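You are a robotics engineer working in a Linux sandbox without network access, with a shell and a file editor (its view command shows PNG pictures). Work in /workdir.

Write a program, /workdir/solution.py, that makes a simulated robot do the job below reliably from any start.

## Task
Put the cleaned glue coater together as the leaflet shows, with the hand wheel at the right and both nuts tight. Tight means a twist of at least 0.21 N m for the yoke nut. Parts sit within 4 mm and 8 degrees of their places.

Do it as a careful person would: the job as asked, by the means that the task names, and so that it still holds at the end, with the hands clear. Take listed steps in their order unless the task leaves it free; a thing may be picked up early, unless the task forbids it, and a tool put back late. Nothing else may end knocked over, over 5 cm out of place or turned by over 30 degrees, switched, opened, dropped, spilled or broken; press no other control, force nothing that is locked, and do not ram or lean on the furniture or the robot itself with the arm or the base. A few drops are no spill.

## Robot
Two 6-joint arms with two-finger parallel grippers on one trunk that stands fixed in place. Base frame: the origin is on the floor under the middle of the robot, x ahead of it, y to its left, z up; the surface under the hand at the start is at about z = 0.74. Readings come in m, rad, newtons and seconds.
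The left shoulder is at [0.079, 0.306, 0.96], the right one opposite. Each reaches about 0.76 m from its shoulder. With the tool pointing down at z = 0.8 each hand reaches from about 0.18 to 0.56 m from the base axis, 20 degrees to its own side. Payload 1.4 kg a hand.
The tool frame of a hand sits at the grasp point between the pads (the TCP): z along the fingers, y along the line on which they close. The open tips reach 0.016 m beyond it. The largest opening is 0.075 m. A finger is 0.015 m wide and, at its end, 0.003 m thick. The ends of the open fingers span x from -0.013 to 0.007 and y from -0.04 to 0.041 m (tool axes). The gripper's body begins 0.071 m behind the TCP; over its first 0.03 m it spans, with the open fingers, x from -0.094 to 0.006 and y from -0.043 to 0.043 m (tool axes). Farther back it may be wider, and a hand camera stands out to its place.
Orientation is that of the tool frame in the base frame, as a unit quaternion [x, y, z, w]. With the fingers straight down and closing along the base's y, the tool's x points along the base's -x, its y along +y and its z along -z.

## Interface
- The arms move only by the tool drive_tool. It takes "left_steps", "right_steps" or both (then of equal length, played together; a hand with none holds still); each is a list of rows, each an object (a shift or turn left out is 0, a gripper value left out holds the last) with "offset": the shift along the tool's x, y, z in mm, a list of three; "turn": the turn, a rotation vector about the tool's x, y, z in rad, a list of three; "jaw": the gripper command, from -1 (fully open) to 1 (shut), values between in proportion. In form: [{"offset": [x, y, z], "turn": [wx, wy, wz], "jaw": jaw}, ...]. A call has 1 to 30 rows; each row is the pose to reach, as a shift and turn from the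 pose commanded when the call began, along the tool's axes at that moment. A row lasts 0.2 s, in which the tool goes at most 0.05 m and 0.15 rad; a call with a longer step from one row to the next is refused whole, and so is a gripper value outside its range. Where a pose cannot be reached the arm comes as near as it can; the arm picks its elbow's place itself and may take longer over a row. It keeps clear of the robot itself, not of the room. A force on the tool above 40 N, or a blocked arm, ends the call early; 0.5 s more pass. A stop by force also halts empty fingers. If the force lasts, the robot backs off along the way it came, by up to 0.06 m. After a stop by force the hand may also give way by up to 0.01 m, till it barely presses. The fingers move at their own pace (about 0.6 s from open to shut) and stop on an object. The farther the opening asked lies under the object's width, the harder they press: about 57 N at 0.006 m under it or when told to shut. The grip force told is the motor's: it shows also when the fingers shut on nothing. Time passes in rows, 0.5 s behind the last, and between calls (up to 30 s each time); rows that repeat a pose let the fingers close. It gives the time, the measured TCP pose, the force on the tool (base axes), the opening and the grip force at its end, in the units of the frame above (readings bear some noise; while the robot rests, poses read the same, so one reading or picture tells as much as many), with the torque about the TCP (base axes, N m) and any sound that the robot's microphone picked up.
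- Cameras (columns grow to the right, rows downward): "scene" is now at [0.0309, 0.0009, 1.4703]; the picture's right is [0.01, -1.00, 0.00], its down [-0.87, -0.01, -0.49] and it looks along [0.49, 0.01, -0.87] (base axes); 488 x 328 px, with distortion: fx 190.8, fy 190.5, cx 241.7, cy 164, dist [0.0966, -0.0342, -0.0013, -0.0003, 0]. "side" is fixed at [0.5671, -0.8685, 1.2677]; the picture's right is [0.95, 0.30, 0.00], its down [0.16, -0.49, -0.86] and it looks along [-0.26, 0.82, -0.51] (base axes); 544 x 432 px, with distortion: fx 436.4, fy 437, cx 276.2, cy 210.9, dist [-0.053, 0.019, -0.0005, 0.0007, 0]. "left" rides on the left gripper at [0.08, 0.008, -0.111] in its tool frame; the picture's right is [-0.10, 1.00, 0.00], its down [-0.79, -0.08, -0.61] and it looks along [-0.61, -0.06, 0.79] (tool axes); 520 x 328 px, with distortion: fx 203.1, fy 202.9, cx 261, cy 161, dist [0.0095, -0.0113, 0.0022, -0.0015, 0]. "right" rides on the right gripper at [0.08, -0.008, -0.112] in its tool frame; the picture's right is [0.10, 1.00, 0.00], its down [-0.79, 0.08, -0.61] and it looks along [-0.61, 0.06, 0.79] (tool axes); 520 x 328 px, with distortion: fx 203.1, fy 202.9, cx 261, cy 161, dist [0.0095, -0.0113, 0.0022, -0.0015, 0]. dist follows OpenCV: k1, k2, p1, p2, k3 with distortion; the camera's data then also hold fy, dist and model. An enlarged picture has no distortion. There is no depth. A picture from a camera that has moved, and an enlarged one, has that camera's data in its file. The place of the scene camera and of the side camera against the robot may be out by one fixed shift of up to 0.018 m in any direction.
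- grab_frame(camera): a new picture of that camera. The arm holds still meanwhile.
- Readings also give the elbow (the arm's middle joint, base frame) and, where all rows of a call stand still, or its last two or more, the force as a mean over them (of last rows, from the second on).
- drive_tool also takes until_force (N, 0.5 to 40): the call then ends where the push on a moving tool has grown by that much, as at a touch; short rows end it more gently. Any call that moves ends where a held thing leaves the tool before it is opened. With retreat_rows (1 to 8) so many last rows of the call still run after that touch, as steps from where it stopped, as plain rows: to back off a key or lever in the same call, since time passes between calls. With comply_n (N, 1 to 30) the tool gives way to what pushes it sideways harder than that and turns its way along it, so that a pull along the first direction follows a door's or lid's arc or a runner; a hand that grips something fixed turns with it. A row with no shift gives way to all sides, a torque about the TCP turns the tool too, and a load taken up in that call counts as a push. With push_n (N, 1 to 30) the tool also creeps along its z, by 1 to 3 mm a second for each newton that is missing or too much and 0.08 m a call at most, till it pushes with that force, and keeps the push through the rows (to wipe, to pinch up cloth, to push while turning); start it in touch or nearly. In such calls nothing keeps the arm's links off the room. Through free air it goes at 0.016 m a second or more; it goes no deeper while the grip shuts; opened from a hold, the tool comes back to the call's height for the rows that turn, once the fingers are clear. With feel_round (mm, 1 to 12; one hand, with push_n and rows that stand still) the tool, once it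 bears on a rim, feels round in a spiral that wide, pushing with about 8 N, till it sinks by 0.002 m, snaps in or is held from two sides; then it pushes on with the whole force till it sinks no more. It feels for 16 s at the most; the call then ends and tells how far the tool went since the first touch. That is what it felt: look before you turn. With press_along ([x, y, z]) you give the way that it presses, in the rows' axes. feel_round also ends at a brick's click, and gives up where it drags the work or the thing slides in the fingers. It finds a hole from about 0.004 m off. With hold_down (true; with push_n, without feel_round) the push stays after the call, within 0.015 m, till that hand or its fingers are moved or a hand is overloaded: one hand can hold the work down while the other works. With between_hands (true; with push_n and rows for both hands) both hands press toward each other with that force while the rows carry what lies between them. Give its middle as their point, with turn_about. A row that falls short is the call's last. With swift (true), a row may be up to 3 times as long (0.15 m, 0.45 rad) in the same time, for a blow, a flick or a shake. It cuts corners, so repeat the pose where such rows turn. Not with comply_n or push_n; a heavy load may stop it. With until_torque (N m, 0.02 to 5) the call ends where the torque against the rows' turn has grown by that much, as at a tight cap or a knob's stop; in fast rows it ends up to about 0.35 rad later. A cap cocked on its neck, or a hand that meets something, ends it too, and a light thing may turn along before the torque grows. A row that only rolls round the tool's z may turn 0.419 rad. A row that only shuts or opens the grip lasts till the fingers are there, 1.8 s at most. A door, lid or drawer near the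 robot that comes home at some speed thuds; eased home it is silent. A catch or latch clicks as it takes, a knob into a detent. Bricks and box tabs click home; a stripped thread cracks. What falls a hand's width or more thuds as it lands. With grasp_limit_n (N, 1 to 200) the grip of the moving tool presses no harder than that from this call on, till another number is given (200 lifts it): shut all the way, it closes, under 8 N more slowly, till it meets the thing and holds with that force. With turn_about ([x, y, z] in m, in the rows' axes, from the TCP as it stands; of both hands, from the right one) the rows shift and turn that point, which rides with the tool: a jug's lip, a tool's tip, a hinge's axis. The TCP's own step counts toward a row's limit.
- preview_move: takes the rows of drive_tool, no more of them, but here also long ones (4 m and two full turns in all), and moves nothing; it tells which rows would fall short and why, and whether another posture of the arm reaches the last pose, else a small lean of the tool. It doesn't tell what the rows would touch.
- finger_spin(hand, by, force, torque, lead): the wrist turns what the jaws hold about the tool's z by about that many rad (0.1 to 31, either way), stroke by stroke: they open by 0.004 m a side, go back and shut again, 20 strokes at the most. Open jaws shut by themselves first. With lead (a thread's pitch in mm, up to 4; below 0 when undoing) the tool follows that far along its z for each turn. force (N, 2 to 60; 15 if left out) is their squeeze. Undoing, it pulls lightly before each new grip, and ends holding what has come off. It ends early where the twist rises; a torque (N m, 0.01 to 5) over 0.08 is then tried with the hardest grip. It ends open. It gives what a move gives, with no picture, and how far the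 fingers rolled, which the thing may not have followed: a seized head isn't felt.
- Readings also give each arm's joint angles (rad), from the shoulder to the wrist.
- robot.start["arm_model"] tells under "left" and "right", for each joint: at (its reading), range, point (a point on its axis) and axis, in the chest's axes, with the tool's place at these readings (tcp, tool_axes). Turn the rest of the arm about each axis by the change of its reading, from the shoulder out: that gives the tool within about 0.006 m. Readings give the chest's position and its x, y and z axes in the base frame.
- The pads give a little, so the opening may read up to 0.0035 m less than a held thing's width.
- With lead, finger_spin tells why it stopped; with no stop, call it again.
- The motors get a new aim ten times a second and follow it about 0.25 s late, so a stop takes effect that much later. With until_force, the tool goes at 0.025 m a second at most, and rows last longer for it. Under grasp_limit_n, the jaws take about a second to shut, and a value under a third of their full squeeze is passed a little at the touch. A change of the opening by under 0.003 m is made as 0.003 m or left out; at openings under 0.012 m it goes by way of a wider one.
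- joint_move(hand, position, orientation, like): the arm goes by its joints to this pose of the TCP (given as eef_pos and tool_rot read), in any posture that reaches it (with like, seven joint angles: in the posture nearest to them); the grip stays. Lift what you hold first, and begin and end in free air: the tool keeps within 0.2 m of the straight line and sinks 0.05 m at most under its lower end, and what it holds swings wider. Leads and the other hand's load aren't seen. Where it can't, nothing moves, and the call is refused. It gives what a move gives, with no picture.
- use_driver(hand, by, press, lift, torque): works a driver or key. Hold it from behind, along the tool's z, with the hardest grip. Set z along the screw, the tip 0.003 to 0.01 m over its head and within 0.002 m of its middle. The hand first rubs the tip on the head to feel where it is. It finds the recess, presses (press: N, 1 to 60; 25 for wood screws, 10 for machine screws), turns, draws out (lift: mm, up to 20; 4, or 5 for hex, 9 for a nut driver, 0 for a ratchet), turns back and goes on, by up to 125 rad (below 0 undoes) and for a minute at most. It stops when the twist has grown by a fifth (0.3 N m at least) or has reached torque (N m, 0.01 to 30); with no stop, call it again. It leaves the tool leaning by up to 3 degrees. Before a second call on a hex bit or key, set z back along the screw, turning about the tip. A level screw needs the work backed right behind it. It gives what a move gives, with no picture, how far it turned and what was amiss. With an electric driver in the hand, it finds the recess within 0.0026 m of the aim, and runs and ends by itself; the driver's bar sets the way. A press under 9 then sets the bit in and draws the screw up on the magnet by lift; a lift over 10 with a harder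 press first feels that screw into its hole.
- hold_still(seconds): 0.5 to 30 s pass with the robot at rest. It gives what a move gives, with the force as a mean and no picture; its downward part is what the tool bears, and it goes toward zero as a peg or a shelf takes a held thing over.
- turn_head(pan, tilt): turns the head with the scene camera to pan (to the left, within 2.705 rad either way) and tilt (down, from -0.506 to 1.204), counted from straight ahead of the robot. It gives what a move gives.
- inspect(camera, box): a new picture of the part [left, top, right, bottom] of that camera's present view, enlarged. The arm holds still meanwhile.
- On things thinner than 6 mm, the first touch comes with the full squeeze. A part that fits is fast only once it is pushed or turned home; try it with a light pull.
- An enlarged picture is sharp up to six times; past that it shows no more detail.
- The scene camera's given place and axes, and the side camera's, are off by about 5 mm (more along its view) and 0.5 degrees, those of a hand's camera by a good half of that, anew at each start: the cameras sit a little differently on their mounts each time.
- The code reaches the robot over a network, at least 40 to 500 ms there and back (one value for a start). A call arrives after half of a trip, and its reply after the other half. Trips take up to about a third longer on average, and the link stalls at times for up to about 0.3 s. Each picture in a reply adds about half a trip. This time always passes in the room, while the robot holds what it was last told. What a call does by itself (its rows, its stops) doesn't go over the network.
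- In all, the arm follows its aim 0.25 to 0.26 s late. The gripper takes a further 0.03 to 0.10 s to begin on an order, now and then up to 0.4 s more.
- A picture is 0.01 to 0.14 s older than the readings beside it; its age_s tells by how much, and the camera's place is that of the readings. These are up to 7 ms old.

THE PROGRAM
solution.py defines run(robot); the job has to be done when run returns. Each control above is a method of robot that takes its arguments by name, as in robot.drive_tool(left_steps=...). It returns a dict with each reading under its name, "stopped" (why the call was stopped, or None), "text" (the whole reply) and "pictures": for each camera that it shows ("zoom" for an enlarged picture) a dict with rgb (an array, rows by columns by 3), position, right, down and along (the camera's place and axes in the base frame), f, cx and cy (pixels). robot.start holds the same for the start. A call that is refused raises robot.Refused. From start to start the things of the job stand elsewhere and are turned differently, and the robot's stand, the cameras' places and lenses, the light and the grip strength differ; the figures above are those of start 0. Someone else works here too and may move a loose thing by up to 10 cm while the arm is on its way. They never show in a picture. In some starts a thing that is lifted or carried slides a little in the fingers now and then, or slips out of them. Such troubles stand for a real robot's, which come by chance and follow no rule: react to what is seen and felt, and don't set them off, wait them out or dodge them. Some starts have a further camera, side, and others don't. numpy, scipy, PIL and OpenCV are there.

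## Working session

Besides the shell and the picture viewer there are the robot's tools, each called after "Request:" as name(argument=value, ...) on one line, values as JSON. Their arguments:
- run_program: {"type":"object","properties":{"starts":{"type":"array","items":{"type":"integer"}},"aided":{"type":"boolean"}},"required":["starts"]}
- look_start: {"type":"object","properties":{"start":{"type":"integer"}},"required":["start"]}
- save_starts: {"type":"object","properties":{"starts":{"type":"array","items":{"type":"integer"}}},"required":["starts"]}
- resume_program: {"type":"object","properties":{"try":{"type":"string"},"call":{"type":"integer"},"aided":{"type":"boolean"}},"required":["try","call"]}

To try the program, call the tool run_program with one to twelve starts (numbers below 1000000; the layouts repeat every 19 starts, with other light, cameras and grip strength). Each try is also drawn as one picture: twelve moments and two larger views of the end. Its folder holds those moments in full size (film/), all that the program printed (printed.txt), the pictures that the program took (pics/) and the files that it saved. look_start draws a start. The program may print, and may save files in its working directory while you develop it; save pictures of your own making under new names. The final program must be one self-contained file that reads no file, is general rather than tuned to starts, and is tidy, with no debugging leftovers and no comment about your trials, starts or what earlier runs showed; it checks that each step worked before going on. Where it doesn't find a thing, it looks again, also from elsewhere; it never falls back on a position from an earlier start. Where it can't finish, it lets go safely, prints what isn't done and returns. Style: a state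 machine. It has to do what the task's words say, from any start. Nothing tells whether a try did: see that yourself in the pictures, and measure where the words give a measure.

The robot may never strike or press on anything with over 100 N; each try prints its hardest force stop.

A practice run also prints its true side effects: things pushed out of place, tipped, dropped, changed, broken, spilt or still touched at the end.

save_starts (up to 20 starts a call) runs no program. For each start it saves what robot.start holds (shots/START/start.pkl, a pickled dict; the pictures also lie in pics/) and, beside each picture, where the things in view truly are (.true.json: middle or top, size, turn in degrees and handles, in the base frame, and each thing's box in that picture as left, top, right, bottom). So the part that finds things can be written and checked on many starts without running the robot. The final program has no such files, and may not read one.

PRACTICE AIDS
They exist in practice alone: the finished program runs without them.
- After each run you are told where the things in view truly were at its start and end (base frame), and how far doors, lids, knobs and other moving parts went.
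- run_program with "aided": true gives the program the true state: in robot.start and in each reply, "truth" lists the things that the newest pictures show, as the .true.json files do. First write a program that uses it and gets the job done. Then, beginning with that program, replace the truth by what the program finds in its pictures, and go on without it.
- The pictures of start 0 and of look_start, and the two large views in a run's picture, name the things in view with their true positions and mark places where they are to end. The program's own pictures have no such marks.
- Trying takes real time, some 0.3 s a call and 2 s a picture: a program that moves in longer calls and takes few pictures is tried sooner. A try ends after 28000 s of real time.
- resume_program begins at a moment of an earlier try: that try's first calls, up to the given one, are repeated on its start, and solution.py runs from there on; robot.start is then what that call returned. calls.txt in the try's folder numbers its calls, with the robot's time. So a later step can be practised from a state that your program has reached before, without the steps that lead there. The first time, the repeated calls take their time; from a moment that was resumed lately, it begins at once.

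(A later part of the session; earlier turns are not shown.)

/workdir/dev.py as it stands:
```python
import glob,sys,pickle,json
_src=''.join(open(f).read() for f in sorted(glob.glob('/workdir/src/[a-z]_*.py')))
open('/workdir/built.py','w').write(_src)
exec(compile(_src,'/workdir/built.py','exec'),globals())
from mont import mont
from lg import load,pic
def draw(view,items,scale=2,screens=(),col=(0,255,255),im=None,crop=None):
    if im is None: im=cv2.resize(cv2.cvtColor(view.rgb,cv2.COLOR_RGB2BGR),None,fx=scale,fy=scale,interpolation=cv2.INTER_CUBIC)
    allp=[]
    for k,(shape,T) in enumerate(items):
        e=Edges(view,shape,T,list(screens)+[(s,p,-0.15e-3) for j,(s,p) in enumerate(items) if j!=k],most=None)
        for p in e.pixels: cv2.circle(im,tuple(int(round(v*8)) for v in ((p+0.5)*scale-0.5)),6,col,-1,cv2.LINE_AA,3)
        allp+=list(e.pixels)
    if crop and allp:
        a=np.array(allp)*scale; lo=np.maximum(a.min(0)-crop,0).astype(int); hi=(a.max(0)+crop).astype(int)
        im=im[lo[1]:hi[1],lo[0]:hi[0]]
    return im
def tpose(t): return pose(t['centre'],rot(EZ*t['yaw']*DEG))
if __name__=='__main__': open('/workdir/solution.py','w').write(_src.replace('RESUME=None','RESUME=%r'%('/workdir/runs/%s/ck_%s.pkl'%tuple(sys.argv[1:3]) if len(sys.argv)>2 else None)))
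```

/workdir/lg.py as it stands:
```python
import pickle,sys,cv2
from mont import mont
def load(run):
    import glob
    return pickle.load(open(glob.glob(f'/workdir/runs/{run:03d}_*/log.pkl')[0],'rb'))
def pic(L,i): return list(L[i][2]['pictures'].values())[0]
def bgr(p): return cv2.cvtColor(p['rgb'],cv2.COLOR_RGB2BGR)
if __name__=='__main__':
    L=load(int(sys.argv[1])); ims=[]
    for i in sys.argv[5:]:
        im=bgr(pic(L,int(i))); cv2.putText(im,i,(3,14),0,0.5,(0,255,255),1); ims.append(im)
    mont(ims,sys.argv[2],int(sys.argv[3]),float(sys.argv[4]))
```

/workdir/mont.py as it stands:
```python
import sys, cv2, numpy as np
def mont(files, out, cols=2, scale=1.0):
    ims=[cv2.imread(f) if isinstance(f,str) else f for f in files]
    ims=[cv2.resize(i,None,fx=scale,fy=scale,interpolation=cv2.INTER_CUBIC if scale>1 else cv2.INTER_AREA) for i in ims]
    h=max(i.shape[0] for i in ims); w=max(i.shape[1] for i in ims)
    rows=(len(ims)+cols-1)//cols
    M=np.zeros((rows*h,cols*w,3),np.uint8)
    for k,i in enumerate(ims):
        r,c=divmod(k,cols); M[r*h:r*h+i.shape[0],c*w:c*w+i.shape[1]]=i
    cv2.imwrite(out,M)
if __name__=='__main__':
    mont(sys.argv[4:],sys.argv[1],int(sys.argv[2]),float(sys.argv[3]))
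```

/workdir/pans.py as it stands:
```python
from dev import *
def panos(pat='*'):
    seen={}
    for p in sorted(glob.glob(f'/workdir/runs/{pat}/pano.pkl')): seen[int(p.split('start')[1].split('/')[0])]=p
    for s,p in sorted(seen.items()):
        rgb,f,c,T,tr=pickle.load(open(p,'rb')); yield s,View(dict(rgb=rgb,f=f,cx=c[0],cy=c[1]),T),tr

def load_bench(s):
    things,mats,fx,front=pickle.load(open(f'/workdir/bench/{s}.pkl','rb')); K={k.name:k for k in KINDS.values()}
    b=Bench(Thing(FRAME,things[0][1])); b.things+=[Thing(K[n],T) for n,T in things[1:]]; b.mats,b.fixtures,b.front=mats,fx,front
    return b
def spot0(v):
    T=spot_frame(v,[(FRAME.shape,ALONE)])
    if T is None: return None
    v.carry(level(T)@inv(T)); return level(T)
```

```bash
cd /workdir && cat src/h_survey.py
```

```text
# ---------------------------------------------------------------- the head camera

WORK_AREA = Shape([box(200, 800, -620, 700, 740, 760)], spacing=500)
SEARCH_AREA = Shape([box(-130, 130, -130, 130, 0, 20)], spacing=500)


def panorama(robot, camera, points, zoom):
    """One picture of these points, put together from enlarged ones."""
    pixels = camera.project(points)[0]
    low, high = (np.clip(p, 0, camera.size) for p in (pixels.min(0) - 4, pixels.max(0) + 4))
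    tile = np.round(camera.size / zoom)
    counts = np.ceil((high - low) / (tile - 3)).astype(int)
    start = np.clip((low + high - counts * (tile - 3)) / 2, 0, None)
    views = []
    for k in itertools.product(*map(range, counts)):
        corner = np.minimum(start + np.array(k) * (tile - 3), camera.size - tile)
        reply = robot.inspect(camera="scene", box=[int(v) for v in np.r_[corner, corner + tile]])
        views.append(View(reply["pictures"]["zoom"]))
    f = camera.f * zoom
    low = np.min([-v.centre / v.f * f for v in views], 0)
    high = np.max([(v.size - v.centre) / v.f * f for v in views], 0)
    size = tuple((high - low).astype(int))
    total, weight = np.zeros((*size[::-1], 3), np.float32), np.zeros(size[::-1], np.float32)
    for view in views:
        warp = np.c_[np.eye(2) * f / view.f, -low - view.centre * f / view.f]
        inner = np.pad(np.ones(view.size[::-1] - 4, np.float32), 2)
        share = cv2.warpAffine(cv2.distanceTransform(inner.astype(np.uint8), cv2.DIST_C, 3), warp, size)
        total += cv2.warpAffine(view.rgb, warp, size, borderMode=cv2.BORDER_REPLICATE) * share[..., None]
        weight += share
    rgb = (total / np.maximum(weight, 1e-6)[..., None]).astype(np.uint8)
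    rgb = cv2.inpaint(rgb, (weight == 0).astype(np.uint8), 1, cv2.INPAINT_TELEA)
    return View({"rgb": rgb, "f": f, "cx": -low[0], "cy": -low[1]}, views[0].T)


def from_above(view):
    """The level of the mats in a view, as a far camera straight above would see it."""
    level, size = TABLE_Z + MAT_HEIGHT, np.array([720, 400])
    top = View({"rgb": np.zeros((*size[::-1], 3), np.uint8), "f": 5000, "cx": size[0] / 2, "cy": size[1] / 2},
               pose((0.52, 0.03, level + 10), np.c_[-EY, -EX, -EZ]))
    grid = np.stack(np.meshgrid(*map(np.arange, size)), -1)
    pixels = view.project(top.on_level(grid, level))[0].astype(np.float32)
    top.rgb = cv2.remap(cv2.GaussianBlur(view.rgb, (0, 0), 0.8), pixels, None, cv2.INTER_LINEAR,
                        borderMode=cv2.BORDER_REPLICATE)
    return top


def silhouette(view, shape, T):
    """Which pixels of a view a placed shape covers."""
    mask = np.zeros(view.size[::-1], np.uint8)
    for piece in shape.pieces:
        points = apply(T, piece)
        ahead = (points - view.eye) @ view.T[:3, 2] - 0.02
        a, b = np.nonzero((ahead[:, None] > 0) & (ahead < 0))
        cuts = points[a] + (points[b] - points[a]) * (ahead[a] / (ahead[a] - ahead[b]))[:, None]
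        if ahead.max() > 0:
            pixels = view.project(np.vstack([points[ahead > 0], cuts]))[0]
            cv2.fillConvexPoly(mask, cv2.convexHull(np.round(pixels).astype(np.int32)), 1)
    return mask


def greenish(colours):
    return (colours[..., 1] < -0.3) & (colours[..., 2] > 0.9 * colours[..., 1])


def level(T, z=TABLE_Z):
    """The upright pose at a height that is nearest to a pose."""
    return pose(np.r_[T[:2, 3], z], rot(EZ * yaw_of(T)))


def spot_frame(view, bodies):
    """The best fit of the frame, with the parts in it, to one of the largest green things in the work area."""
    area = silhouette(view, WORK_AREA, ALONE) > 0
    colours = view.tones() - np.median(view.tones()[area], 0)
    count, _, stats, middles = cv2.connectedComponentsWithStats(
        cv2.morphologyEx((area & greenish(colours)).astype(np.uint8), cv2.MORPH_OPEN, disc(2)))
    known = prior(0.015, (0.01, 0.01, 0.1))
    for blob in np.argsort(-stats[1:, cv2.CC_STAT_AREA])[:3] + 1:
        middle = pose(view.on_level(middles[blob], TABLE_Z + 0.025) - 0.025 * EZ)
        guesses = [middle @ spin @ pose(0.018 * EY) for spin in turns(EZ, 60)]
        matches = slid(view, FRAME.shape, guesses, 0.06, (), 3 * MM)[0]
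        found = max((fit([view], bodies, T, known, 9 * MM) for T, _ in matches[:6]), key=lambda f: f.score)
        note("spot frame", found.share, found.T[:3, 3], yaw_of(found.T) / DEG)
        if found.share > 0.48:
            return found.T
    return None


def spot_mats(view, frame):
    """The poses of the mats on either side of the frame."""
    top, mats = from_above(view), []
    for side in SIDES:
        guesses = [pose((0.48, 0.05 + 0.3 * side, TABLE_Z), rot(EZ * a * DEG)) for a in np.arange(-24, 24.1, 1.5)]
        T = max((top.outlines(2).best(top, MAT, T, 0.2, most=220) for T in guesses), key=lambda s: s[0])[1]
        found = fit([view], [(MAT, ALONE)], level(T), prior((0.01, 0.01, 0.002), (0.004, 0.004, 0.03)), 10 * MM,
                    [(FRAME.shape, frame, 0)])
        note("mat", found.share, found.T[:3, 3], yaw_of(found.T) / DEG)
        if found.share > 0.15:
            mats.append(level(found.T))
    return mats


class Scan:
    """A view of the bench, its colours against those of the mats, and where it shows more than wood."""

    SURE = 0.85

    def __init__(self, view, bench, earlier=None):
        self.view, self.bench = view, bench
        self.scale = view.f / norm(view.eye - view.on_level(view.centre, TABLE_Z))
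        blank = np.zeros(view.size[::-1], np.uint8)
        free = sum((silhouette(view, shape, T) for shape, T, _ in view.screens), blank) == 0
        on_mat = np.minimum(sum((silhouette(view, MAT, T) for T in bench.mats), blank), 1)
        regions = [free & (self.grown(mask, 6 * MM) > 0) for mask in (on_mat, 1 - on_mat)]
        beside = regions[1] & (self.grown(on_mat, 20 * MM) > 0)
        tones = view.tones()
        woods = usual = [np.median(tones[m if m.sum() > 500 else free], 0) for m in (regions[0], beside)]
        for _ in range(4):
            apart = [np.where(region, self.contrast(tones - wood), 9) for region, wood in zip(regions, woods)]
            weights = [(a < 1.5).astype(np.float32) for a in apart]
            woods = [(self.spread(tones * w[..., None]) + 0.03 * wood) / (self.spread(w)[..., None] + 0.03)
                     for w, wood in zip(weights, usual)]
        self.colours, on_frame = tones - usual[0], silhouette(view, FRAME.shape, bench.frame.T)
        self.odd = np.clip(1.25 * (np.minimum(*apart) - 1), 0, 1) * free
        self.odd *= 1 - self.grown(on_frame, 3 * MM) * self.grown(greenish(self.colours).astype(np.uint8), 2 * MM)
        self.unknown = (free & (silhouette(view, WORK_AREA, ALONE) > 0)).astype(np.uint8)
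        slopes = sum(cv2.Sobel(tones, cv2.CV_32F, *way) ** 2 for way in ((1, 0), (0, 1))).sum(2)
        self.crisp = slopes / (slopes + 0.3)
        self.covered, self.tried = 1 - free.astype(np.uint8), []
        for thing in bench.things[1:]:
            self.explain(thing)
        self.on_frame = self.grown(on_frame, 2.5 * MM)
        bulk = (self.odd > 0.3) * (1 - (on_mat | self.on_frame | self.covered))
        bulk = cv2.morphologyEx(bulk, cv2.MORPH_CLOSE, disc(4))
        core = 1 - self.grown(1 - bulk, 42 * MM)
        self.bulk = self.grown(core, 42 * MM) | self.grown(core, 60 * MM) * bulk
        self.unknown *= 1 - self.grown(self.bulk, 3 * MM) * (1 - self.changed(earlier))
        for shape, T in bench.stands:
            self.unknown *= 1 - self.grown(silhouette(view, shape, T), 1.5 * MM)

    @staticmethod
    def contrast(d):
        return np.hypot(np.hypot(d[..., 1] / 0.065, d[..., 2] / 0.085), np.maximum(d[..., 0] / 0.3, -d[..., 0] / 0.6))

    def grown(self, mask, by):
        """A mask, widened by about so many m."""
        return (cv2.distanceTransform(1 - mask, cv2.DIST_L2, 5) <= by * self.scale).astype(np.uint8)

    def spread(self, picture, by=35 * MM):
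        """A picture, blurred over about so many m."""
        small = cv2.resize(picture, None, fx=0.25, fy=0.25, interpolation=cv2.INTER_AREA)
        return cv2.resize(cv2.GaussianBlur(small, (0, 0), by * self.scale / 4), picture.shape[1::-1])

    def changed(self, earlier):
        """Where the view differs from an earlier picture out of the same place."""
        if earlier is None:
            return 0
        apart = tones_of(self.view.rgb, 1.6) - tones_of(cv2.resize(earlier, tuple(self.view.size)), 1.6)
        apart = self.contrast(apart - np.median(apart[::8, ::8], (0, 1))) > 1
        return self.grown(cv2.morphologyEx(apart.astype(np.uint8), cv2.MORPH_OPEN, disc(2)), 3 * MM)

    def explain(self, thing):
        cover = silhouette(self.view, thing.kind.shape, thing.T)
        self.covered |= cover
        self.unknown *= 1 - self.grown(cover, 2.5 * MM)

    def table_edge(self):
        """The line (normal and offset) along which the wood ends toward the robot."""
        y, best = np.arange(-0.35, 0.45, 0.01), []
        near = np.mean([T[0, 3] for T in self.bench.mats or [self.bench.frame.T]]) + MAT.low[0]
        for angle, x in itertools.product(np.arange(-25, 25.1, 1) * DEG, near + np.arange(-0.13, 0.02, 0.004)):
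            line = np.c_[x - y * np.tan(angle), y, np.full(len(y), TABLE_Z)]
            pixels = self.view.project(line + np.array([-24, -16, -8, 4, 12, 20])[:, None, None] * MM * EX)[0]
            cols, rows = np.moveaxis(np.clip(pixels, 0, self.view.size - 1).astype(int), -1, 0)
            odd = self.odd[rows, cols].mean(1)
            best.append((odd[:3].sum() - odd[3:].sum(), np.cos(angle), np.sin(angle), -(x + 0.014) * np.cos(angle)))
        return np.array(max(best)[1:])

    def walls(self):
        """Points on upright walls that rise from the foot of every large thing that is no part."""
        rows, cols = np.nonzero(self.bulk[:-1, ::4] > (self.bulk | self.covered | self.on_frame)[1:, ::4])
        feet = self.view.on_level(np.c_[4 * cols, rows], TABLE_Z)
        feet = feet[(self.bench.inside(feet) > 0.2) & (feet[:, 0] < 0.9) & (np.abs(feet[:, 1]) < 0.9)]
        x, y, _ = (feet - self.view.eye).T
        bearing, distance = np.arctan2(y, x), np.hypot(x, y)
        hidden = (np.abs(bearing[:, None] - bearing) < 2.5 * DEG) & (distance[:, None] > distance + 0.06)
        feet = feet[~hidden.any(1)]
        return (feet + np.arange(0, 0.3, 0.008)[:, None, None] * EZ).reshape(-1, 3)

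    def candidates(self, kind, count):
        """The things of a kind that show best where nothing known stands, with their merit."""
        view, bench = self.view, self.bench
        colour, spread = np.reshape(kind.colour, (2, 3)).astype(np.float32)
        like = (0.2 + 0.8 * self.odd) / (1 + (((self.colours - colour) / spread) ** 2).sum(2) / 8) ** 2
        like *= 1 - 0.5 * self.on_frame
        size = np.sort(kind.shape.high - kind.shape.low)[1]
        heat = self.spread(like * self.unknown, 0.3 * size) * self.spread(self.crisp * self.unknown, 0.4 * size) ** 0.7
        screens, found = [(t.kind.shape, t.T, 0.8 * MM) for t in bench.things], []
        while len(found) < count + 3 and sum(merit > self.SURE for merit, _ in found) < count and heat.max() > 0.01:
            row, col = np.unravel_index(heat.argmax(), heat.shape)
            cv2.circle(heat, (int(col), int(row)), int(0.6 * size * self.scale) + 1, 0, -1)
            place = view.on_level((col, row), TABLE_Z + MAT_HEIGHT + 0.5 * size)
            if bench.inside(place) < 0 or any(k is kind and norm(p - place) < 0.5 * size for k, p in self.tried):
                continue
            self.tried.append((kind, place))
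            best = identify(view, bench, kind, place, max(0.8 * kind.shape.radius, 0.014),
                            [s for s in screens if norm(s[1][:3, 3] - place) < 0.25])
            cover = silhouette(view, kind.shape, best.T)
            if cover.any() and all(norm(t.place - best.T[:3, 3]) > 0.6 * size for _, t in found):
                around = self.grown(cover, 0.15 * size + 2 * MM)
                border = around > self.grown(cover, 2 * MM)
                spill = (self.odd * self.unknown)[border].mean() if border.any() else 1.0
                likeness = like[cover > 0].mean()
                missed = sum(t.kind is kind and norm(t.place - best.T[:3, 3]) < size for t in bench.misses)
                merit = best.share + min(0.5 * likeness, 1.8 * likeness - 0.26) - 0.5 * min(spill, 0.4) - 0.15 * missed
                found.append((merit, Thing(kind, best.T)))
                note("  candidate", kind.name, merit, best.share, likeness, spill, best.T[:3, 3])
                heat *= 1 - around
        return found

    def add_missing(self):
        """Puts on the bench every missing part that shows in this view; gives the doubtful candidates too."""
        bench, found = self.bench, []
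        for kinds in (LARGE_PARTS, SMALL_PARTS):
            for least in (self.SURE, 0.72, 0.55):
                found += [f for kind in kinds if bench.lacks(kind) for f in self.candidates(kind, bench.lacks(kind))]
                for merit, thing in sorted(found, key=lambda f: -f[0]):
                    if merit > least and thing.kind in kinds and bench.lacks(thing.kind) and self.is_new(thing):
                        bench.things.append(thing)
                        self.explain(thing)
                        note("found", thing.kind.name, merit, thing.place)
        return [(merit, thing) for merit, thing in found if self.is_new(thing)]

    def is_new(self, thing):
        return self.covered[silhouette(self.view, thing.kind.shape, thing.T) > 0].mean() < 0.45


class Head:
    """The camera on the head; fix is the motion that makes up for the error of its stated place."""

    GAZES = ((0.03, 1.0), (0.25, 1.15), (-0.2, 0.85))

    def __init__(self, robot):
        self.robot, self.camera, self.fix = robot, None, np.eye(4)

    def look(self, points):
        view = panorama(self.robot, self.camera, points, 5)
        view.correct(self.fix)
        return view

    def survey(self):
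        """All that the head sees of the bench."""
        for pan, tilt in self.GAZES:
            self.robot.turn_head(pan=pan, tilt=tilt)
            self.camera, self.fix = View(self.robot.grab_frame(camera="scene")["pictures"]["scene"]), np.eye(4)
            view = self.look(WORK_AREA.corners)
            T = spot_frame(view, [(FRAME.shape, ALONE)])
            if T is not None:
                self.fix = level(T) @ inv(T)
                view.correct(self.fix)
                return map_bench(view, level(T))
        raise Trouble("the frame is not found")


def map_bench(view, frame):
    bench = Bench(Thing(FRAME, frame))
    bench.mats = spot_mats(view, frame)
    scan = Scan(view, bench)
    bench.front = scan.table_edge()
    scan.add_missing()
    bench.stands, bench.backdrop = [(STANDS[t.kind], t.T) for t in bench.things if t.kind in STANDS], view.rgb
    bench.fixtures = np.vstack([scan.walls()] + [apply(T, PEGS) for T in bench.mats if T[1, 3] < frame[1, 3]]
                               + [apply(T, shape.skin(4 * MM)) for shape, T in bench.stands])
    return bench


def follow_frame(view, bench):
    """Takes over where the frame shows in a view of the head; tells whether it has moved."""
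    T, bodies = bench.frame.T, bench.assembly()
    found = fit([view], bodies, T, prior((0.01, 0.01, 0.001), (0.004, 0.004, 0.05)), 15 * MM)
    note("follow frame", found.share, mm(step_between(T, found.T)))
    seen = found.T if found.share > 0.48 else spot_frame(view, bodies)
    if seen is None or norm((seen - T)[:2, 3]) < 6 * MM and angle_between(level(seen), T) < 2 * DEG:
        return False
    bench.move_frame(level(seen))
    return True


def review(view, bench):
    """Forgets the loose parts that do not show where they were, and looks for all that are missing.

    Gives the candidates that stay doubtful, with their merit.
    """
    for thing in bench.loose():
        shape = thing.kind.shape
        screens = [(t.kind.shape, t.T, 0.8 * MM) for t in bench.things if t is not thing]
        found = fit([view], [(shape, ALONE)], thing.T, prior(2 * MM, 2 * DEG), 5 * MM, screens)
        if found.share < 0.42 and found.expected > 0.3 * Edges(view, shape, thing.T).weight.sum():
            note("forget", thing.kind.name, found.share, thing.place)
            bench.things.remove(thing)
    return Scan(view, bench, bench.backdrop).add_missing()
```

```bash
cd /workdir && sed -i 's/v.carry(/v.correct(/' pans.py && cat > detall.sh <<'EOF'
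(OMP_NUM_THREADS=1 python3 det.py -v 0 1 4 9 11 18 21 22 24 36 38 40 42 43 > /tmp/d1 2>&1 &  OMP_NUM_THREADS=1 python3 det.py -v 25 26 27 29 31 32 33 34 35 45 46 49 51 54 55 > /tmp/d2 2>&1; wait); cat /tmp/d1 /tmp/d2 | grep -v -E "candidate|spot frame| mat " | awk '/found/{m=0; for(i=1;i<=NF;i++) if($i ~ /^[01]\.[0-9]+$/){m=$i;break}; if(m<0.75) printf "%s %s; ",$3,m; next} {print}'
EOF
time bash detall.sh 2>&1 | tail -40
```

```text
feed 0.73; lower 0.71; 0 frame 0.4 deg front 198 mm -0.0 deg 16 t 1 29 []
middle 0.65; middle 0.61; 1 frame 0.1 deg front 183 mm 2.1 deg 16 t 1 27 []
4 frame -0.1 deg front 207 mm 2.3 deg 16 t 1 8 []
9 frame 0.3 deg front 201 mm -0.1 deg 16 t 1 11 []
middle 0.63; 11 frame 0.0 deg front 196 mm 0.2 deg 16 t 1 26 []
18 frame -0.5 deg front 220 mm -0.7 deg 16 t 1 12 []
middle 0.63; 21 frame 0.4 deg front 191 mm 0.0 deg 16 t 1 27 []
middle 0.7; 22 frame 0.3 deg front 194 mm 0.1 deg 16 t 1 34 []
middle 0.74; lower 0.69; 24 frame 0.8 deg front 199 mm -0.8 deg 16 t 1 34 []
middle 0.71; lower 0.71; middle 0.62; 36 frame 0.5 deg front 191 mm 1.9 deg 16 t 1 24 []
38 frame 0.7 deg front 200 mm -0.3 deg 16 t 1 16 []
40 frame 0.6 deg front 200 mm -0.1 deg 16 t 1 14 []
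42 frame -0.5 deg front 210 mm 1.6 deg 16 t 1 8 []
43 frame -0.0 deg front 199 mm 0.0 deg 16 t 1 10 []
middle 0.73; 25 frame 0.3 deg front 175 mm 3.1 deg 16 t 1 21 []
26 frame 0.7 deg front 202 mm -0.4 deg 16 t 1 10 []
27 frame 0.2 deg front 199 mm 0.1 deg 16 t 1 11 ['middle bearing 13 at [0.563, -0.468, 0.75] tilt 90']
middle 0.68; 29 frame 0.2 deg front 198 mm 0.1 deg 16 t 1 16 ['spring sleeve 12 at [0.533, -0.402, 0.747] tilt 90']
31 frame 0.7 deg front 198 mm -6.3 deg 16 t 1 15 []
32 frame 0.6 deg front 193 mm -4.0 deg 16 t 1 14 []
33 frame -0.3 deg front 204 mm -0.3 deg 16 t 1 12 ['spring sleeve 10 at [0.597, -0.4, 0.75] tilt 0']
34 frame -0.1 deg front 189 mm -6.2 deg 16 t 1 11 []
35 frame -0.2 deg front 194 mm 0.4 deg 16 t 1 17 []
45 frame 0.2 deg front 199 mm 0.1 deg 16 t 1 12 []
middle 0.72; 46 frame -0.1 deg front 194 mm 0.5 deg 16 t 1 26 ['middle bearing 13 at [0.563, -0.468, 0.75] tilt 90']
49 frame 0.2 deg front 197 mm 0.1 deg 16 t 1 20 []
middle 0.69; middle 0.58; 51 frame 0.1 deg front 199 mm -4.4 deg 16 t 1 24 []
middle 0.73; lower 0.67; 54 frame 0.6 deg front 198 mm -0.5 deg 16 t 1 29 []
55 frame 0.1 deg front 202 mm 1.5 deg 16 t 1 12 []
real	4m58.516s
user	9m24.538s
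sys	0m3.333s
```

```bash
cd /workdir && python3 dev.py && cp -r src src_033
```

```text
(no output)
```

Request:
run_program(starts=[40,51,54,36,58,60,63,66,67,69,71], aided=true)

```text
start 40: the program ran to its end; ended at 1912 s after 990 calls; force stops 0; side effects: none; picture: runs/033_start40/film.png
truly, at the start (base frame, m): coater frame middle [0.505, 0.025, 0.814], turned -94.0 degrees; glue trough middle [0.314, 0.438, 0.76], turned -52.0 degrees; feed table middle [0.321, 0.262, 0.773], turned -124.0 degrees; steel roller middle [0.426, 0.304, 0.777], turned -90.0 degrees; rubber roller middle [0.506, 0.315, 0.777], turned -90.0 degrees; yoke middle [0.58, 0.305, 0.761], turned -90.0 degrees; lower bearing middle [0.37, -0.286, 0.757], turned 170.0 degrees; middle bearing middle [0.376, -0.475, 0.756], turned 28.0 degrees; upper bearing middle [0.418, -0.418, 0.761], turned 86.0 degrees; spring sleeve middle [0.359, -0.232, 0.759], turned -166.0 degrees; lower bearing middle [0.454, -0.107, 0.75], turned 114.0 degrees; middle bearing middle [0.424, -0.245, 0.77], turned -76.0 degrees; upper bearing middle [0.46, -0.372, 0.761], turned -10.0 degrees; spring sleeve middle [0.508, -0.273, 0.759], turned -54.0 degrees; yoke nut middle [0.7, -0.329, 0.748], turned 146.0 degrees; yoke nut middle [0.618, -0.379, 0.757], turned 162.0 degrees
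truly, at the end (base frame, m): coater frame middle [0.383, 0.029, 0.814], turned -93.0 degrees; glue trough middle [0.402, 0.027, 0.765], turned 87.0 degrees; feed table middle [0.347, 0.032, 0.778], turned 87.0 degrees; steel roller middle [0.4, 0.019, 0.784], turned -93.0 degrees; rubber roller middle [0.401, 0.029, 0.825], turned 87.0 degrees; yoke middle [0.401, 0.027, 0.867], turned -93.0 degrees; middle bearing middle [0.405, 0.107, 0.805], turned 87.0 degrees; upper bearing middle [0.405, 0.107, 0.838], turned 87.0 degrees; spring sleeve middle [0.396, -0.049, 0.851], turned 72.0 degrees; lower bearing middle [0.405, 0.107, 0.776], turned 87.0 degrees; middle bearing middle [0.396, -0.05, 0.805], turned -93.0 degrees; upper bearing middle [0.396, -0.049, 0.838], turned -93.0 degrees; spring sleeve middle [0.404, 0.107, 0.851], turned -15.0 degrees; yoke nut middle [0.383, 0.107, 0.879], turned 154.0 degrees; yoke nut middle [0.418, -0.051, 0.879], turned 35.0 degrees; roller board middle [0.455, 0.305, 0.76], turned -90.0 degrees
The glue coater is together and both nuts are tight.

start 51: the program ran to its end; ended at 2183 s after 1143 calls; force stops 0; side effects: none; picture: runs/033_start51/film.png
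truly, at the start (base frame, m): coater frame middle [0.567, 0.008, 0.814], turned -173.0 degrees; glue trough middle [0.407, 0.406, 0.76], turned -87.0 degrees; feed table middle [0.429, 0.2, 0.773], turned -108.0 degrees; steel roller middle [0.531, 0.307, 0.777], turned -85.0 degrees; rubber roller middle [0.61, 0.325, 0.777], turned -85.0 degrees; yoke middle [0.685, 0.321, 0.761], turned -85.0 degrees; lower bearing middle [0.549, -0.232, 0.757], turned 138.0 degrees; middle bearing middle [0.406, -0.349, 0.77], turned 166.0 degrees; upper bearing middle [0.41, -0.405, 0.761], turned -173.0 degrees; spring sleeve middle [0.466, -0.405, 0.759], turned 99.0 degrees; lower bearing middle [0.524, -0.144, 0.757], turned 5.0 degrees; middle bearing middle [0.405, -0.263, 0.77], turned 120.0 degrees; upper bearing middle [0.584, -0.398, 0.761], turned -38.0 degrees; spring sleeve middle [0.503, -0.281, 0.759], turned -93.0 degrees; yoke nut middle [0.685, -0.231, 0.757], turned 65.0 degrees; yoke nut middle [0.708, -0.375, 0.757], turned -101.0 degrees
truly, at the end (base frame, m): coater frame middle [0.467, 0.045, 0.814], turned 179.0 degrees; glue trough middle [0.467, 0.028, 0.765], turned 179.0 degrees; feed table middle [0.467, 0.082, 0.778], turned 178.0 degrees; steel roller middle [0.453, 0.028, 0.784], turned 179.0 degrees; rubber roller middle [0.465, 0.028, 0.825], turned -1.0 degrees; yoke middle [0.466, 0.027, 0.867], turned 178.0 degrees; lower bearing middle [0.388, 0.03, 0.776], turned 179.0 degrees; middle bearing middle [0.388, 0.03, 0.805], turned 179.0 degrees; upper bearing middle [0.388, 0.029, 0.838], turned -2.0 degrees; spring sleeve middle [0.388, 0.029, 0.851], turned 109.0 degrees; lower bearing middle [0.545, 0.026, 0.776], turned -1.0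 degrees; middle bearing middle [0.545, 0.026, 0.805], turned -1.0 degrees; upper bearing middle [0.544, 0.026, 0.838], turned -1.0 degrees; spring sleeve middle [0.544, 0.026, 0.851], turned 55.0 degrees; yoke nut middle [0.388, 0.007, 0.879], turned 45.0 degrees; yoke nut middle [0.545, 0.047, 0.879], turned -73.0 degrees
pull: the left arm was stopped: stopped in row 3 (left hand): the arm was blocked; the commanded pose is now the measured one
The glue coater is together and both nuts are tight.

start 54: the program ran to its end; ended at 3221 s after 1446 calls; force stops 0; side effects: none; picture: runs/033_start54/film.png
truly, at the start (base frame, m): coater frame middle [0.563, 0.014, 0.814], turned -149.0 degrees; glue trough middle [0.43, 0.38, 0.76], turned -90.0 degrees; feed table middle [0.411, 0.222, 0.773], turned -173.0 degrees; steel roller middle [0.526, 0.304, 0.777], turned -90.0 degrees; rubber roller middle [0.606, 0.315, 0.777], turned -90.0 degrees; yoke middle [0.68, 0.305, 0.761], turned -90.0 degrees; lower bearing middle [0.509, -0.174, 0.757], turned 14.0 degrees; middle bearing middle [0.44, -0.475, 0.756], turned -179.0 degrees; upper bearing middle [0.455, -0.268, 0.761], turned 62.0 degrees; spring sleeve middle [0.436, -0.173, 0.759], turned 100.0 degrees; lower bearing middle [0.565, -0.175, 0.757], turned -90.0 degrees; middle bearing middle [0.444, -0.308, 0.77], turned 93.0 degrees; upper bearing middle [0.539, -0.41, 0.761], turned 58.0 degrees; spring sleeve middle [0.509, -0.318, 0.759], turned -64.0 degrees; yoke nut middle [0.626, -0.228, 0.757], turned -97.0 degrees; yoke nut middle [0.793, -0.265, 0.748], turned 136.0 degrees
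truly, at the end (base frame, m): coater frame middle [0.471, 0.02, 0.814], turned -145.0 degrees; glue trough middle [0.482, 0.007, 0.765], turned 34.0 degrees; feed table middle [0.45, 0.05, 0.778], turned -145.0 degrees; steel roller middle [0.471, -0.002, 0.784], turned -145.0 degrees; rubber roller middle [0.481, 0.005, 0.825], turned 35.0 degrees; yoke middle [0.482, 0.005, 0.867], turned -145.0 degrees; lower bearing middle [0.417, -0.039, 0.776], turned -145.0 degrees; middle bearing middle [0.546, 0.05, 0.805], turned 35.0 degrees; upper bearing middle [0.417, -0.039, 0.838], turned 35.0 degrees; spring sleeve middle [0.417, -0.04, 0.851], turned -135.0 degrees; lower bearing middle [0.546, 0.049, 0.776], turned -145.0 degrees; middle bearing middle [0.417, -0.039, 0.805], turned -145.0 degrees; upper bearing middle [0.546, 0.05, 0.838], turned 35.0 degrees; spring sleeve middle [0.546, 0.049, 0.851], turned -20.0 degrees; yoke nut middle [0.43, -0.057, 0.879], turned 130.0 degrees; yoke nut middle [0.533, 0.068, 0.879], turned 114.0 degrees
pull: the frame has slipped
fit: the steel roller does not go in
The glue coater is together and both nuts are tight.

start 36: the program ran to its end; ended at 2332 s after 1094 calls; force stops 0; side effects: none; picture: runs/033_start36/film.png
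truly, at the start (base frame, m): coater frame middle [0.584, -0.003, 0.814], turned 161.0 degrees; glue trough middle [0.438, 0.386, 0.76], turned 76.0 degrees; feed table middle [0.388, 0.152, 0.773], turned -69.0 degrees; steel roller middle [0.531, 0.287, 0.777], turned -95.0 degrees; rubber roller middle [0.612, 0.291, 0.777], turned -95.0 degrees; yoke middle [0.685, 0.274, 0.761], turned -95.0 degrees; lower bearing middle [0.521, -0.411, 0.757], turned -5.0 degrees; middle bearing middle [0.522, -0.263, 0.77], turned -132.0 degrees; upper bearing middle [0.39, -0.355, 0.761], turned -86.0 degrees; spring sleeve middle [0.397, -0.261, 0.759], turned 113.0 degrees; lower bearing middle [0.564, -0.204, 0.757], turned 52.0 degrees; middle bearing middle [0.576, -0.259, 0.77], turned -88.0 degrees; upper bearing middle [0.517, -0.371, 0.761], turned -100.0 degrees; spring sleeve middle [0.575, -0.351, 0.759], turned 5.0 degrees; yoke nut middle [0.639, -0.199, 0.757], turned -148.0 degrees; yoke nut middle [0.774, -0.288, 0.748], turned 75.0 degrees
truly, at the end (base frame, m): coater frame middle [0.481, -0.02, 0.814], turned 159.0 degrees; glue trough middle [0.474, -0.036, 0.765], turned -21.0 degrees; feed table middle [0.494, 0.014, 0.778], turned -21.0 degrees; steel roller middle [0.462, -0.032, 0.784], turned 159.0 degrees; rubber roller middle [0.473, -0.037, 0.825], turned 159.0 degrees; yoke middle [0.475, -0.037, 0.867], turned 159.0 degrees; lower bearing middle [0.401, -0.009, 0.776], turned -21.0 degrees; middle bearing middle [0.401, -0.009, 0.805], turned -21.0 degrees; upper bearing middle [0.401, -0.01, 0.838], turned -20.0 degrees; lower bearing middle [0.548, -0.065, 0.776], turned 159.0 degrees; middle bearing middle [0.548, -0.065, 0.805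], turned -21.0 degrees; upper bearing middle [0.548, -0.065, 0.838], turned -21.0 degrees; yoke nut middle [0.394, -0.03, 0.879], turned -142.0 degrees; yoke nut middle [0.555, -0.044, 0.879], turned 171.0 degrees
The glue coater is together and both nuts are tight.

start 58: the program ran to its end; ended at 1822 s after 954 calls; force stops 0; side effects: none; picture: runs/033_start58/film.png
truly, at the start (base frame, m): coater frame middle [0.485, 0.103, 0.814], turned -90.0 degrees; glue trough middle [0.308, 0.561, 0.76], turned 125.0 degrees; feed table middle [0.318, 0.332, 0.773], turned -179.0 degrees; steel roller middle [0.426, 0.404, 0.777], turned -90.0 degrees; rubber roller middle [0.506, 0.415, 0.777], turned -90.0 degrees; yoke middle [0.58, 0.405, 0.761], turned -90.0 degrees; lower bearing middle [0.317, -0.335, 0.757], turned 0.0 degrees; middle bearing middle [0.329, -0.285, 0.77], turned -101.0 degrees; upper bearing middle [0.316, -0.21, 0.761], turned -119.0 degrees; spring sleeve middle [0.487, -0.346, 0.759], turned 164.0 degrees; lower bearing middle [0.424, -0.083, 0.757], turned 20.0 degrees; middle bearing middle [0.387, -0.323, 0.77], turned -173.0 degrees; upper bearing middle [0.426, -0.225, 0.761], turned -113.0 degrees; spring sleeve middle [0.467, -0.287, 0.759], turned 23.0 degrees; yoke nut middle [0.779, -0.187, 0.748], turned -57.0 degrees; yoke nut middle [0.575, -0.252, 0.757], turned 157.0 degrees
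truly, at the end (base frame, m): coater frame middle [0.397, 0.083, 0.814], turned -90.0 degrees; glue trough middle [0.415, 0.082, 0.765], turned -89.0 degrees; feed table middle [0.318, 0.332, 0.773], turned -179.0 degrees; steel roller middle [0.415, 0.073, 0.784], turned -90.0 degrees; rubber roller middle [0.415, 0.083, 0.825], turned 90.0 degrees; yoke middle [0.414, 0.083, 0.867], turned -90.0 degrees; lower bearing middle [0.415, 0.005, 0.776], turned -90.0 degrees; middle bearing middle [0.415, 0.161, 0.805], turned -90.0 degrees; upper bearing middle [0.415, 0.161, 0.838], turned 90.0 degrees; spring sleeve middle [0.414, 0.161, 0.851], turned -114.0 degrees; lower bearing middle [0.415, 0.161, 0.776], turned -90.0 degrees; middle bearing middle [0.415, 0.005, 0.805], turned -90.0 degrees; upper bearing middle [0.415, 0.006, 0.838], turned -90.0 degrees; spring sleeve middle [0.415, 0.006, 0.851], turned -72.0 degrees; yoke nut middle [0.333, -0.118, 0.757], turned -36.0 degrees; yoke nut middle [0.437, 0.005, 0.879], turned 126.0 degrees
choose: no way is found to bring the nut to its place
choose: no way is found to bring the nut to its place
Not done: nut, feed table

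start 60: the program ran to its end; ended at 2220 s after 1061 calls; force stops 0; side effects: none; picture: runs/033_start60/film.png
truly, at the start (base frame, m): coater frame middle [0.537, 0.065, 0.814], turned 80.0 degrees; glue trough middle [0.385, 0.437, 0.76], turned -91.0 degrees; feed table middle [0.36, 0.261, 0.773], turned -122.0 degrees; steel roller middle [0.479, 0.359, 0.777], turned -91.0 degrees; rubber roller middle [0.559, 0.368, 0.777], turned -91.0 degrees; yoke middle [0.633, 0.357, 0.761], turned -91.0 degrees; lower bearing middle [0.351, -0.303, 0.757], turned -178.0 degrees; middle bearing middle [0.345, -0.216, 0.77], turned 65.0 degrees; upper bearing middle [0.546, -0.197, 0.761], turned 151.0 degrees; spring sleeve middle [0.439, -0.297, 0.759], turned 8.0 degrees; lower bearing middle [0.487, -0.122, 0.757], turned 71.0 degrees; middle bearing middle [0.452, -0.184, 0.77], turned -153.0 degrees; upper bearing middle [0.563, -0.273, 0.761], turned 113.0 degrees; spring sleeve middle [0.482, -0.332, 0.759], turned -93.0 degrees; yoke nut middle [0.748, -0.216, 0.748], turned 156.0 degrees; yoke nut middle [0.759, -0.305, 0.748], turned -104.0 degrees
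truly, at the end (base frame, m): coater frame middle [0.403, 0.058, 0.814], turned 80.0 degrees; glue trough middle [0.384, 0.062, 0.765], turned 80.0 degrees; feed table middle [0.439, 0.052, 0.778], turned 80.0 degrees; steel roller middle [0.387, 0.073, 0.784], turned 80.0 degrees; rubber roller middle [0.385, 0.063, 0.825], turned 80.0 degrees; yoke middle [0.386, 0.062, 0.867], turned -100.0 degrees; lower bearing middle [0.372, -0.016, 0.776], turned 80.0 degrees; middle bearing middle [0.399, 0.138, 0.805], turned -100.0 degrees; upper bearing middle [0.371, -0.016, 0.838], turned 80.0 degrees; spring sleeve middle [0.371, -0.016, 0.851], turned 1.0 degrees; lower bearing middle [0.399, 0.138, 0.776], turned 80.0 degrees; middle bearing middle [0.371, -0.016, 0.805], turned 80.0 degrees; upper bearing middle [0.399, 0.138, 0.838], turned -100.0 degrees; spring sleeve middle [0.399, 0.138, 0.851], turned -167.0 degrees; yoke nut middle [0.393, -0.02, 0.879], turned -168.0 degrees; yoke nut middle [0.377, 0.142, 0.879], turned 20.0 degrees
choose: no trough is in sight
inspect: the trough is not where it was
inspect: the trough is not where it was
fit: the upper bearing has slipped
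The glue coater is together and both nuts are tight.

start 63: the program ran to its end; ended at 2304 s after 1215 calls; force stops 0; side effects: none; picture: runs/033_start63/film.png
truly, at the start (base frame, m): coater frame middle [0.544, 0.006, 0.814], turned 14.0 degrees; glue trough middle [0.359, 0.468, 0.756], turned -135.0 degrees; feed table middle [0.375, 0.158, 0.773], turned 145.0 degrees; steel roller middle [0.479, 0.275, 0.777], turned -84.0 degrees; rubber roller middle [0.558, 0.294, 0.777], turned -84.0 degrees; yoke middle [0.633, 0.292, 0.761], turned -84.0 degrees; lower bearing middle [0.329, -0.244, 0.757], turned -38.0 degrees; middle bearing middle [0.624, -0.432, 0.77], turned 127.0 degrees; upper bearing middle [0.329, -0.363, 0.761], turned -144.0 degrees; spring sleeve middle [0.382, -0.249, 0.759], turned -114.0 degrees; lower bearing middle [0.519, -0.205, 0.757], turned -41.0 degrees; middle bearing middle [0.396, -0.206, 0.77], turned 50.0 degrees; upper bearing middle [0.539, -0.379, 0.761], turned 27.0 degrees; spring sleeve middle [0.459, -0.337, 0.759], turned -61.0 degrees; yoke nut middle [0.638, -0.205, 0.757], turned -82.0 degrees; yoke nut middle [0.608, -0.378, 0.757], turned -156.0 degrees
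truly, at the end (base frame, m): coater frame middle [0.428, 0.002, 0.814], turned 13.0 degrees; glue trough middle [0.424, 0.021, 0.765], turned -167.0 degrees; feed table middle [0.436, -0.033, 0.778], turned -166.0 degrees; steel roller middle [0.432, 0.022, 0.784], turned 13.0 degrees; rubber roller middle [0.423, 0.019, 0.825], turned -167.0 degrees; yoke middle [0.423, 0.019, 0.867], turned -166.0 degrees; lower bearing middle [0.347, 0.001, 0.776], turned 13.0 degrees; middle bearing middle [0.499, 0.038, 0.805], turned -167.0 degrees; upper bearing middle [0.347, 0.001, 0.838], turned 13.0 degrees; spring sleeve middle [0.5, 0.038, 0.851], turned 81.0 degrees; lower bearing middle [0.5, 0.038, 0.776], turned -167.0 degrees; middle bearing middle [0.347, 0.002, 0.805], turned -167.0 degrees; upper bearing middle [0.5, 0.038, 0.838], turned -167.0 degrees; spring sleeve middle [0.347, 0.001, 0.851], turned 37.0 degrees; yoke nut middle [0.494, 0.059, 0.879], turned -98.0 degrees; yoke nut middle [0.353, -0.02, 0.879], turned -156.0 degrees
take: the sleeve is not where it was
fit: the sleeve has slipped
screw: the right arm was stopped: stopped in row 12 (right hand): the held thing left the tool; the commanded pose is now the measured one
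The glue coater is together and both nuts are tight.

start 66: the program ran to its end; ended at 2350 s after 1061 calls; force stops 0; side effects: none; picture: runs/033_start66/film.png
truly, at the start (base frame, m): coater frame middle [0.466, 0.019, 0.814], turned -95.0 degrees; glue trough middle [0.322, 0.409, 0.76], turned -58.0 degrees; feed table middle [0.325, 0.25, 0.773], turned 83.0 degrees; steel roller middle [0.426, 0.304, 0.777], turned -90.0 degrees; rubber roller middle [0.506, 0.315, 0.777], turned -90.0 degrees; yoke middle [0.58, 0.305, 0.761], turned -90.0 degrees; lower bearing middle [0.366, -0.353, 0.757], turned -158.0 degrees; middle bearing middle [0.328, -0.201, 0.77], turned 133.0 degrees; upper bearing middle [0.482, -0.453, 0.758], turned 4.0 degrees; spring sleeve middle [0.278, -0.393, 0.75], turned -124.0 degrees; lower bearing middle [0.435, -0.171, 0.757], turned -72.0 degrees; middle bearing middle [0.565, -0.487, 0.75], turned 70.0 degrees; upper bearing middle [0.426, -0.347, 0.761], turned -44.0 degrees; spring sleeve middle [0.518, -0.409, 0.759], turned 14.0 degrees; yoke nut middle [0.686, -0.29, 0.748], turned 162.0 degrees; yoke nut middle [0.756, -0.364, 0.748], turned -100.0 degrees
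truly, at the end (base frame, m): coater frame middle [0.385, 0.022, 0.814], turned -94.0 degrees; glue trough middle [0.402, 0.02, 0.765], turned 86.0 degrees; feed table middle [0.349, 0.024, 0.778], turned -94.0 degrees; steel roller middle [0.403, 0.01, 0.784], turned -94.0 degrees; rubber roller middle [0.403, 0.022, 0.825], turned 86.0 degrees; yoke middle [0.403, 0.021, 0.867], turned -94.0 degrees; middle bearing middle [0.398, -0.058, 0.805], turned 86.0 degrees; upper bearing middle [0.409, 0.099, 0.838], turned 86.0 degrees; spring sleeve middle [0.409, 0.099, 0.851], turned -141.0 degrees; lower bearing middle [0.409, 0.099, 0.776], turned -94.0 degrees; middle bearing middle [0.409, 0.099, 0.805], turned 86.0 degrees; upper bearing middle [0.397, -0.058, 0.838], turned -94.0 degrees; spring sleeve middle [0.397, -0.058, 0.851], turned -27.0 degrees; yoke nut middle [0.387, 0.1, 0.879], turned -178.0 degrees; yoke nut middle [0.42, -0.059, 0.879], turned -2.0 degrees
pull: the left arm was stopped: stopped in row 5 (left hand): the arm was blocked; the commanded pose is now the measured one
The glue coater is together and both nuts are tight.

start 67: the program ran to its end; ended at 1692 s after 640 calls; force stops 0; side effects: none; picture: runs/033_start67/film.png
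truly, at the start (base frame, m): coater frame middle [0.508, 0.06, 0.814], turned -83.0 degrees; glue trough middle [0.365, 0.421, 0.76], turned -115.0 degrees; feed table middle [0.396, 0.259, 0.773], turned 60.0 degrees; steel roller middle [0.478, 0.376, 0.777], turned -88.0 degrees; rubber roller middle [0.557, 0.39, 0.777], turned -88.0 degrees; yoke middle [0.632, 0.383, 0.761], turned -88.0 degrees; lower bearing middle [0.455, -0.169, 0.757], turned -55.0 degrees; middle bearing middle [0.342, -0.203, 0.77], turned -4.0 degrees; upper bearing middle [0.384, -0.294, 0.761], turned -49.0 degrees; spring sleeve middle [0.533, -0.402, 0.747], turned -16.0 degrees; lower bearing middle [0.538, -0.085, 0.757], turned -40.0 degrees; middle bearing middle [0.515, -0.195, 0.77], turned -90.0 degrees; upper bearing middle [0.492, -0.301, 0.761], turned -125.0 degrees; spring sleeve middle [0.584, -0.329, 0.759], turned -106.0 degrees; yoke nut middle [0.575, -0.209, 0.757], turned -125.0 degrees; yoke nut middle [0.657, -0.229, 0.757], turned -9.0 degrees
truly, at the end (base frame, m): coater frame middle [0.38, 0.051, 0.814], turned -82.0 degrees; glue trough middle [0.398, 0.054, 0.765], turned 98.0 degrees; feed table middle [0.396, 0.259, 0.773], turned 60.0 degrees; steel roller middle [0.4, 0.045, 0.784], turned -82.0 degrees; rubber roller middle [0.398, 0.056, 0.825], turned 98.0 degrees; yoke middle [0.632, 0.383, 0.761], turned -88.0 degrees; lower bearing middle [0.409, -0.024, 0.776], turned -82.0 degrees; middle bearing middle [0.409, -0.023, 0.805], turned -82.0 degrees; upper bearing middle [0.387, 0.131, 0.838], turned -82.0 degrees; spring sleeve middle [0.363, -0.162, 0.756], turned -170.0 degrees; lower bearing middle [0.387, 0.131, 0.776], turned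 -82.0 degrees; middle bearing middle [0.388, 0.131, 0.805], turned -82.0 degrees; upper bearing middle [0.409, -0.024, 0.838], turned -82.0 degrees; spring sleeve middle [0.408, -0.024, 0.851], turned 170.0 degrees; yoke nut middle [0.575, -0.209, 0.757], turned -125.0 degrees; yoke nut middle [0.657, -0.229, 0.757], turned -9.0 degrees
take: the sleeve is not where it was
Not done: sleeve, yoke, nut, nut, feed table

start 69: the program ran to its end; ended at 1850 s after 1002 calls; force stops 0; side effects: none; picture: runs/033_start69/film.png
truly, at the start (base frame, m): coater frame middle [0.555, 0.015, 0.814], turned -90.0 degrees; glue trough middle [0.374, 0.444, 0.76], turned 104.0 degrees; feed table middle [0.37, 0.126, 0.769], turned 102.0 degrees; steel roller middle [0.48, 0.325, 0.777], turned -87.0 degrees; rubber roller middle [0.559, 0.34, 0.777], turned -87.0 degrees; yoke middle [0.634, 0.334, 0.761], turned -87.0 degrees; lower bearing middle [0.531, -0.43, 0.757], turned 99.0 degrees; middle bearing middle [0.343, -0.199, 0.77], turned 53.0 degrees; upper bearing middle [0.417, -0.232, 0.761], turned 85.0 degrees; spring sleeve middle [0.466, -0.243, 0.759], turned -39.0 degrees; lower bearing middle [0.525, -0.154, 0.757], turned 110.0 degrees; middle bearing middle [0.366, -0.341, 0.77], turned -151.0 degrees; upper bearing middle [0.48, -0.316, 0.761], turned 72.0 degrees; spring sleeve middle [0.524, -0.326, 0.759], turned -128.0 degrees; yoke nut middle [0.634, -0.177, 0.757], turned -10.0 degrees; yoke nut middle [0.641, -0.233, 0.757], turned 18.0 degrees
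truly, at the end (base frame, m): coater frame middle [0.389, 0.022, 0.814], turned -88.0 degrees; glue trough middle [0.406, 0.023, 0.765], turned -87.0 degrees; feed table middle [0.353, 0.022, 0.778], turned 92.0 degrees; steel roller middle [0.407, 0.014, 0.784], turned -88.0 degrees; rubber roller middle [0.407, 0.025, 0.825], turned 92.0 degrees; yoke middle [0.408, 0.023, 0.867], turned -88.0 degrees; middle bearing middle [0.404, 0.102, 0.805], turned 92.0 degrees; upper bearing middle [0.41, -0.055, 0.838], turned 92.0 degrees; spring sleeve middle [0.41, -0.056, 0.851], turned -37.0 degrees; lower bearing middle [0.41, -0.055, 0.776], turned 92.0 degrees; middle bearing middle [0.41, -0.055, 0.805], turned -88.0 degrees; upper bearing middle [0.404, 0.101, 0.838], turned 92.0 degrees; yoke nut middle [0.382, 0.1, 0.879], turned 109.0 degrees; yoke nut middle [0.432, -0.054, 0.879], turned -139.0 degrees
pull: the left arm was stopped: stopped in row 30 (left hand): the arm was blocked; the commanded pose is now the measured one
The glue coater is together and both nuts are tight.

start 71: the program ran to its end; ended at 2183 s after 1060 calls; force stops 0; side effects: none; picture: runs/033_start71/film.png
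truly, at the start (base frame, m): coater frame middle [0.541, 0.049, 0.814], turned -16.0 degrees; glue trough middle [0.392, 0.521, 0.758], turned 169.0 degrees; feed table middle [0.394, 0.156, 0.757], turned -176.0 degrees; steel roller middle [0.478, 0.352, 0.777], turned -91.0 degrees; rubber roller middle [0.558, 0.361, 0.777], turned -91.0 degrees; yoke middle [0.632, 0.349, 0.761], turned -91.0 degrees; lower bearing middle [0.355, -0.142, 0.757], turned -10.0 degrees; middle bearing middle [0.341, -0.226, 0.77], turned -7.0 degrees; upper bearing middle [0.51, -0.415, 0.75], turned 67.0 degrees; spring sleeve middle [0.597, -0.4, 0.75], turned 136.0 degrees; lower bearing middle [0.481, -0.131, 0.757], turned 6.0 degrees; middle bearing middle [0.373, -0.31, 0.77], turned 69.0 degrees; upper bearing middle [0.453, -0.289, 0.761], turned 140.0 degrees; spring sleeve middle [0.571, -0.272, 0.759], turned 21.0 degrees; yoke nut middle [0.726, -0.182, 0.748], turned 148.0 degrees; yoke nut middle [0.598, -0.335, 0.757], turned 18.0 degrees
truly, at the end (base frame, m): coater frame middle [0.413, 0.031, 0.814], turned -16.0 degrees; glue trough middle [0.419, 0.049, 0.765], turned 164.0 degrees; feed table middle [0.403, -0.004, 0.778], turned -16.0 degrees; steel roller middle [0.427, 0.046, 0.784], turned -16.0 degrees; rubber roller middle [0.417, 0.049, 0.825], turned 164.0 degrees; yoke middle [0.418, 0.048, 0.867], turned 164.0 degrees; lower bearing middle [0.343, 0.07, 0.776], turned -16.0 degrees; middle bearing middle [0.343, 0.071, 0.805], turned -16.0 degrees; upper bearing middle [0.492, 0.027, 0.838], turned -16.0 degrees; lower bearing middle [0.493, 0.026, 0.776], turned -16.0 degrees; middle bearing middle [0.493, 0.027, 0.805], turned 164.0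 degrees; upper bearing middle [0.343, 0.07, 0.838], turned 164.0 degrees; yoke nut middle [0.499, 0.048, 0.879], turned 169.0 degrees; yoke nut middle [0.337, 0.049, 0.879], turned 15.0 degrees
take: the middle bearing has slipped
The glue coater is together and both nuts are tight.
```

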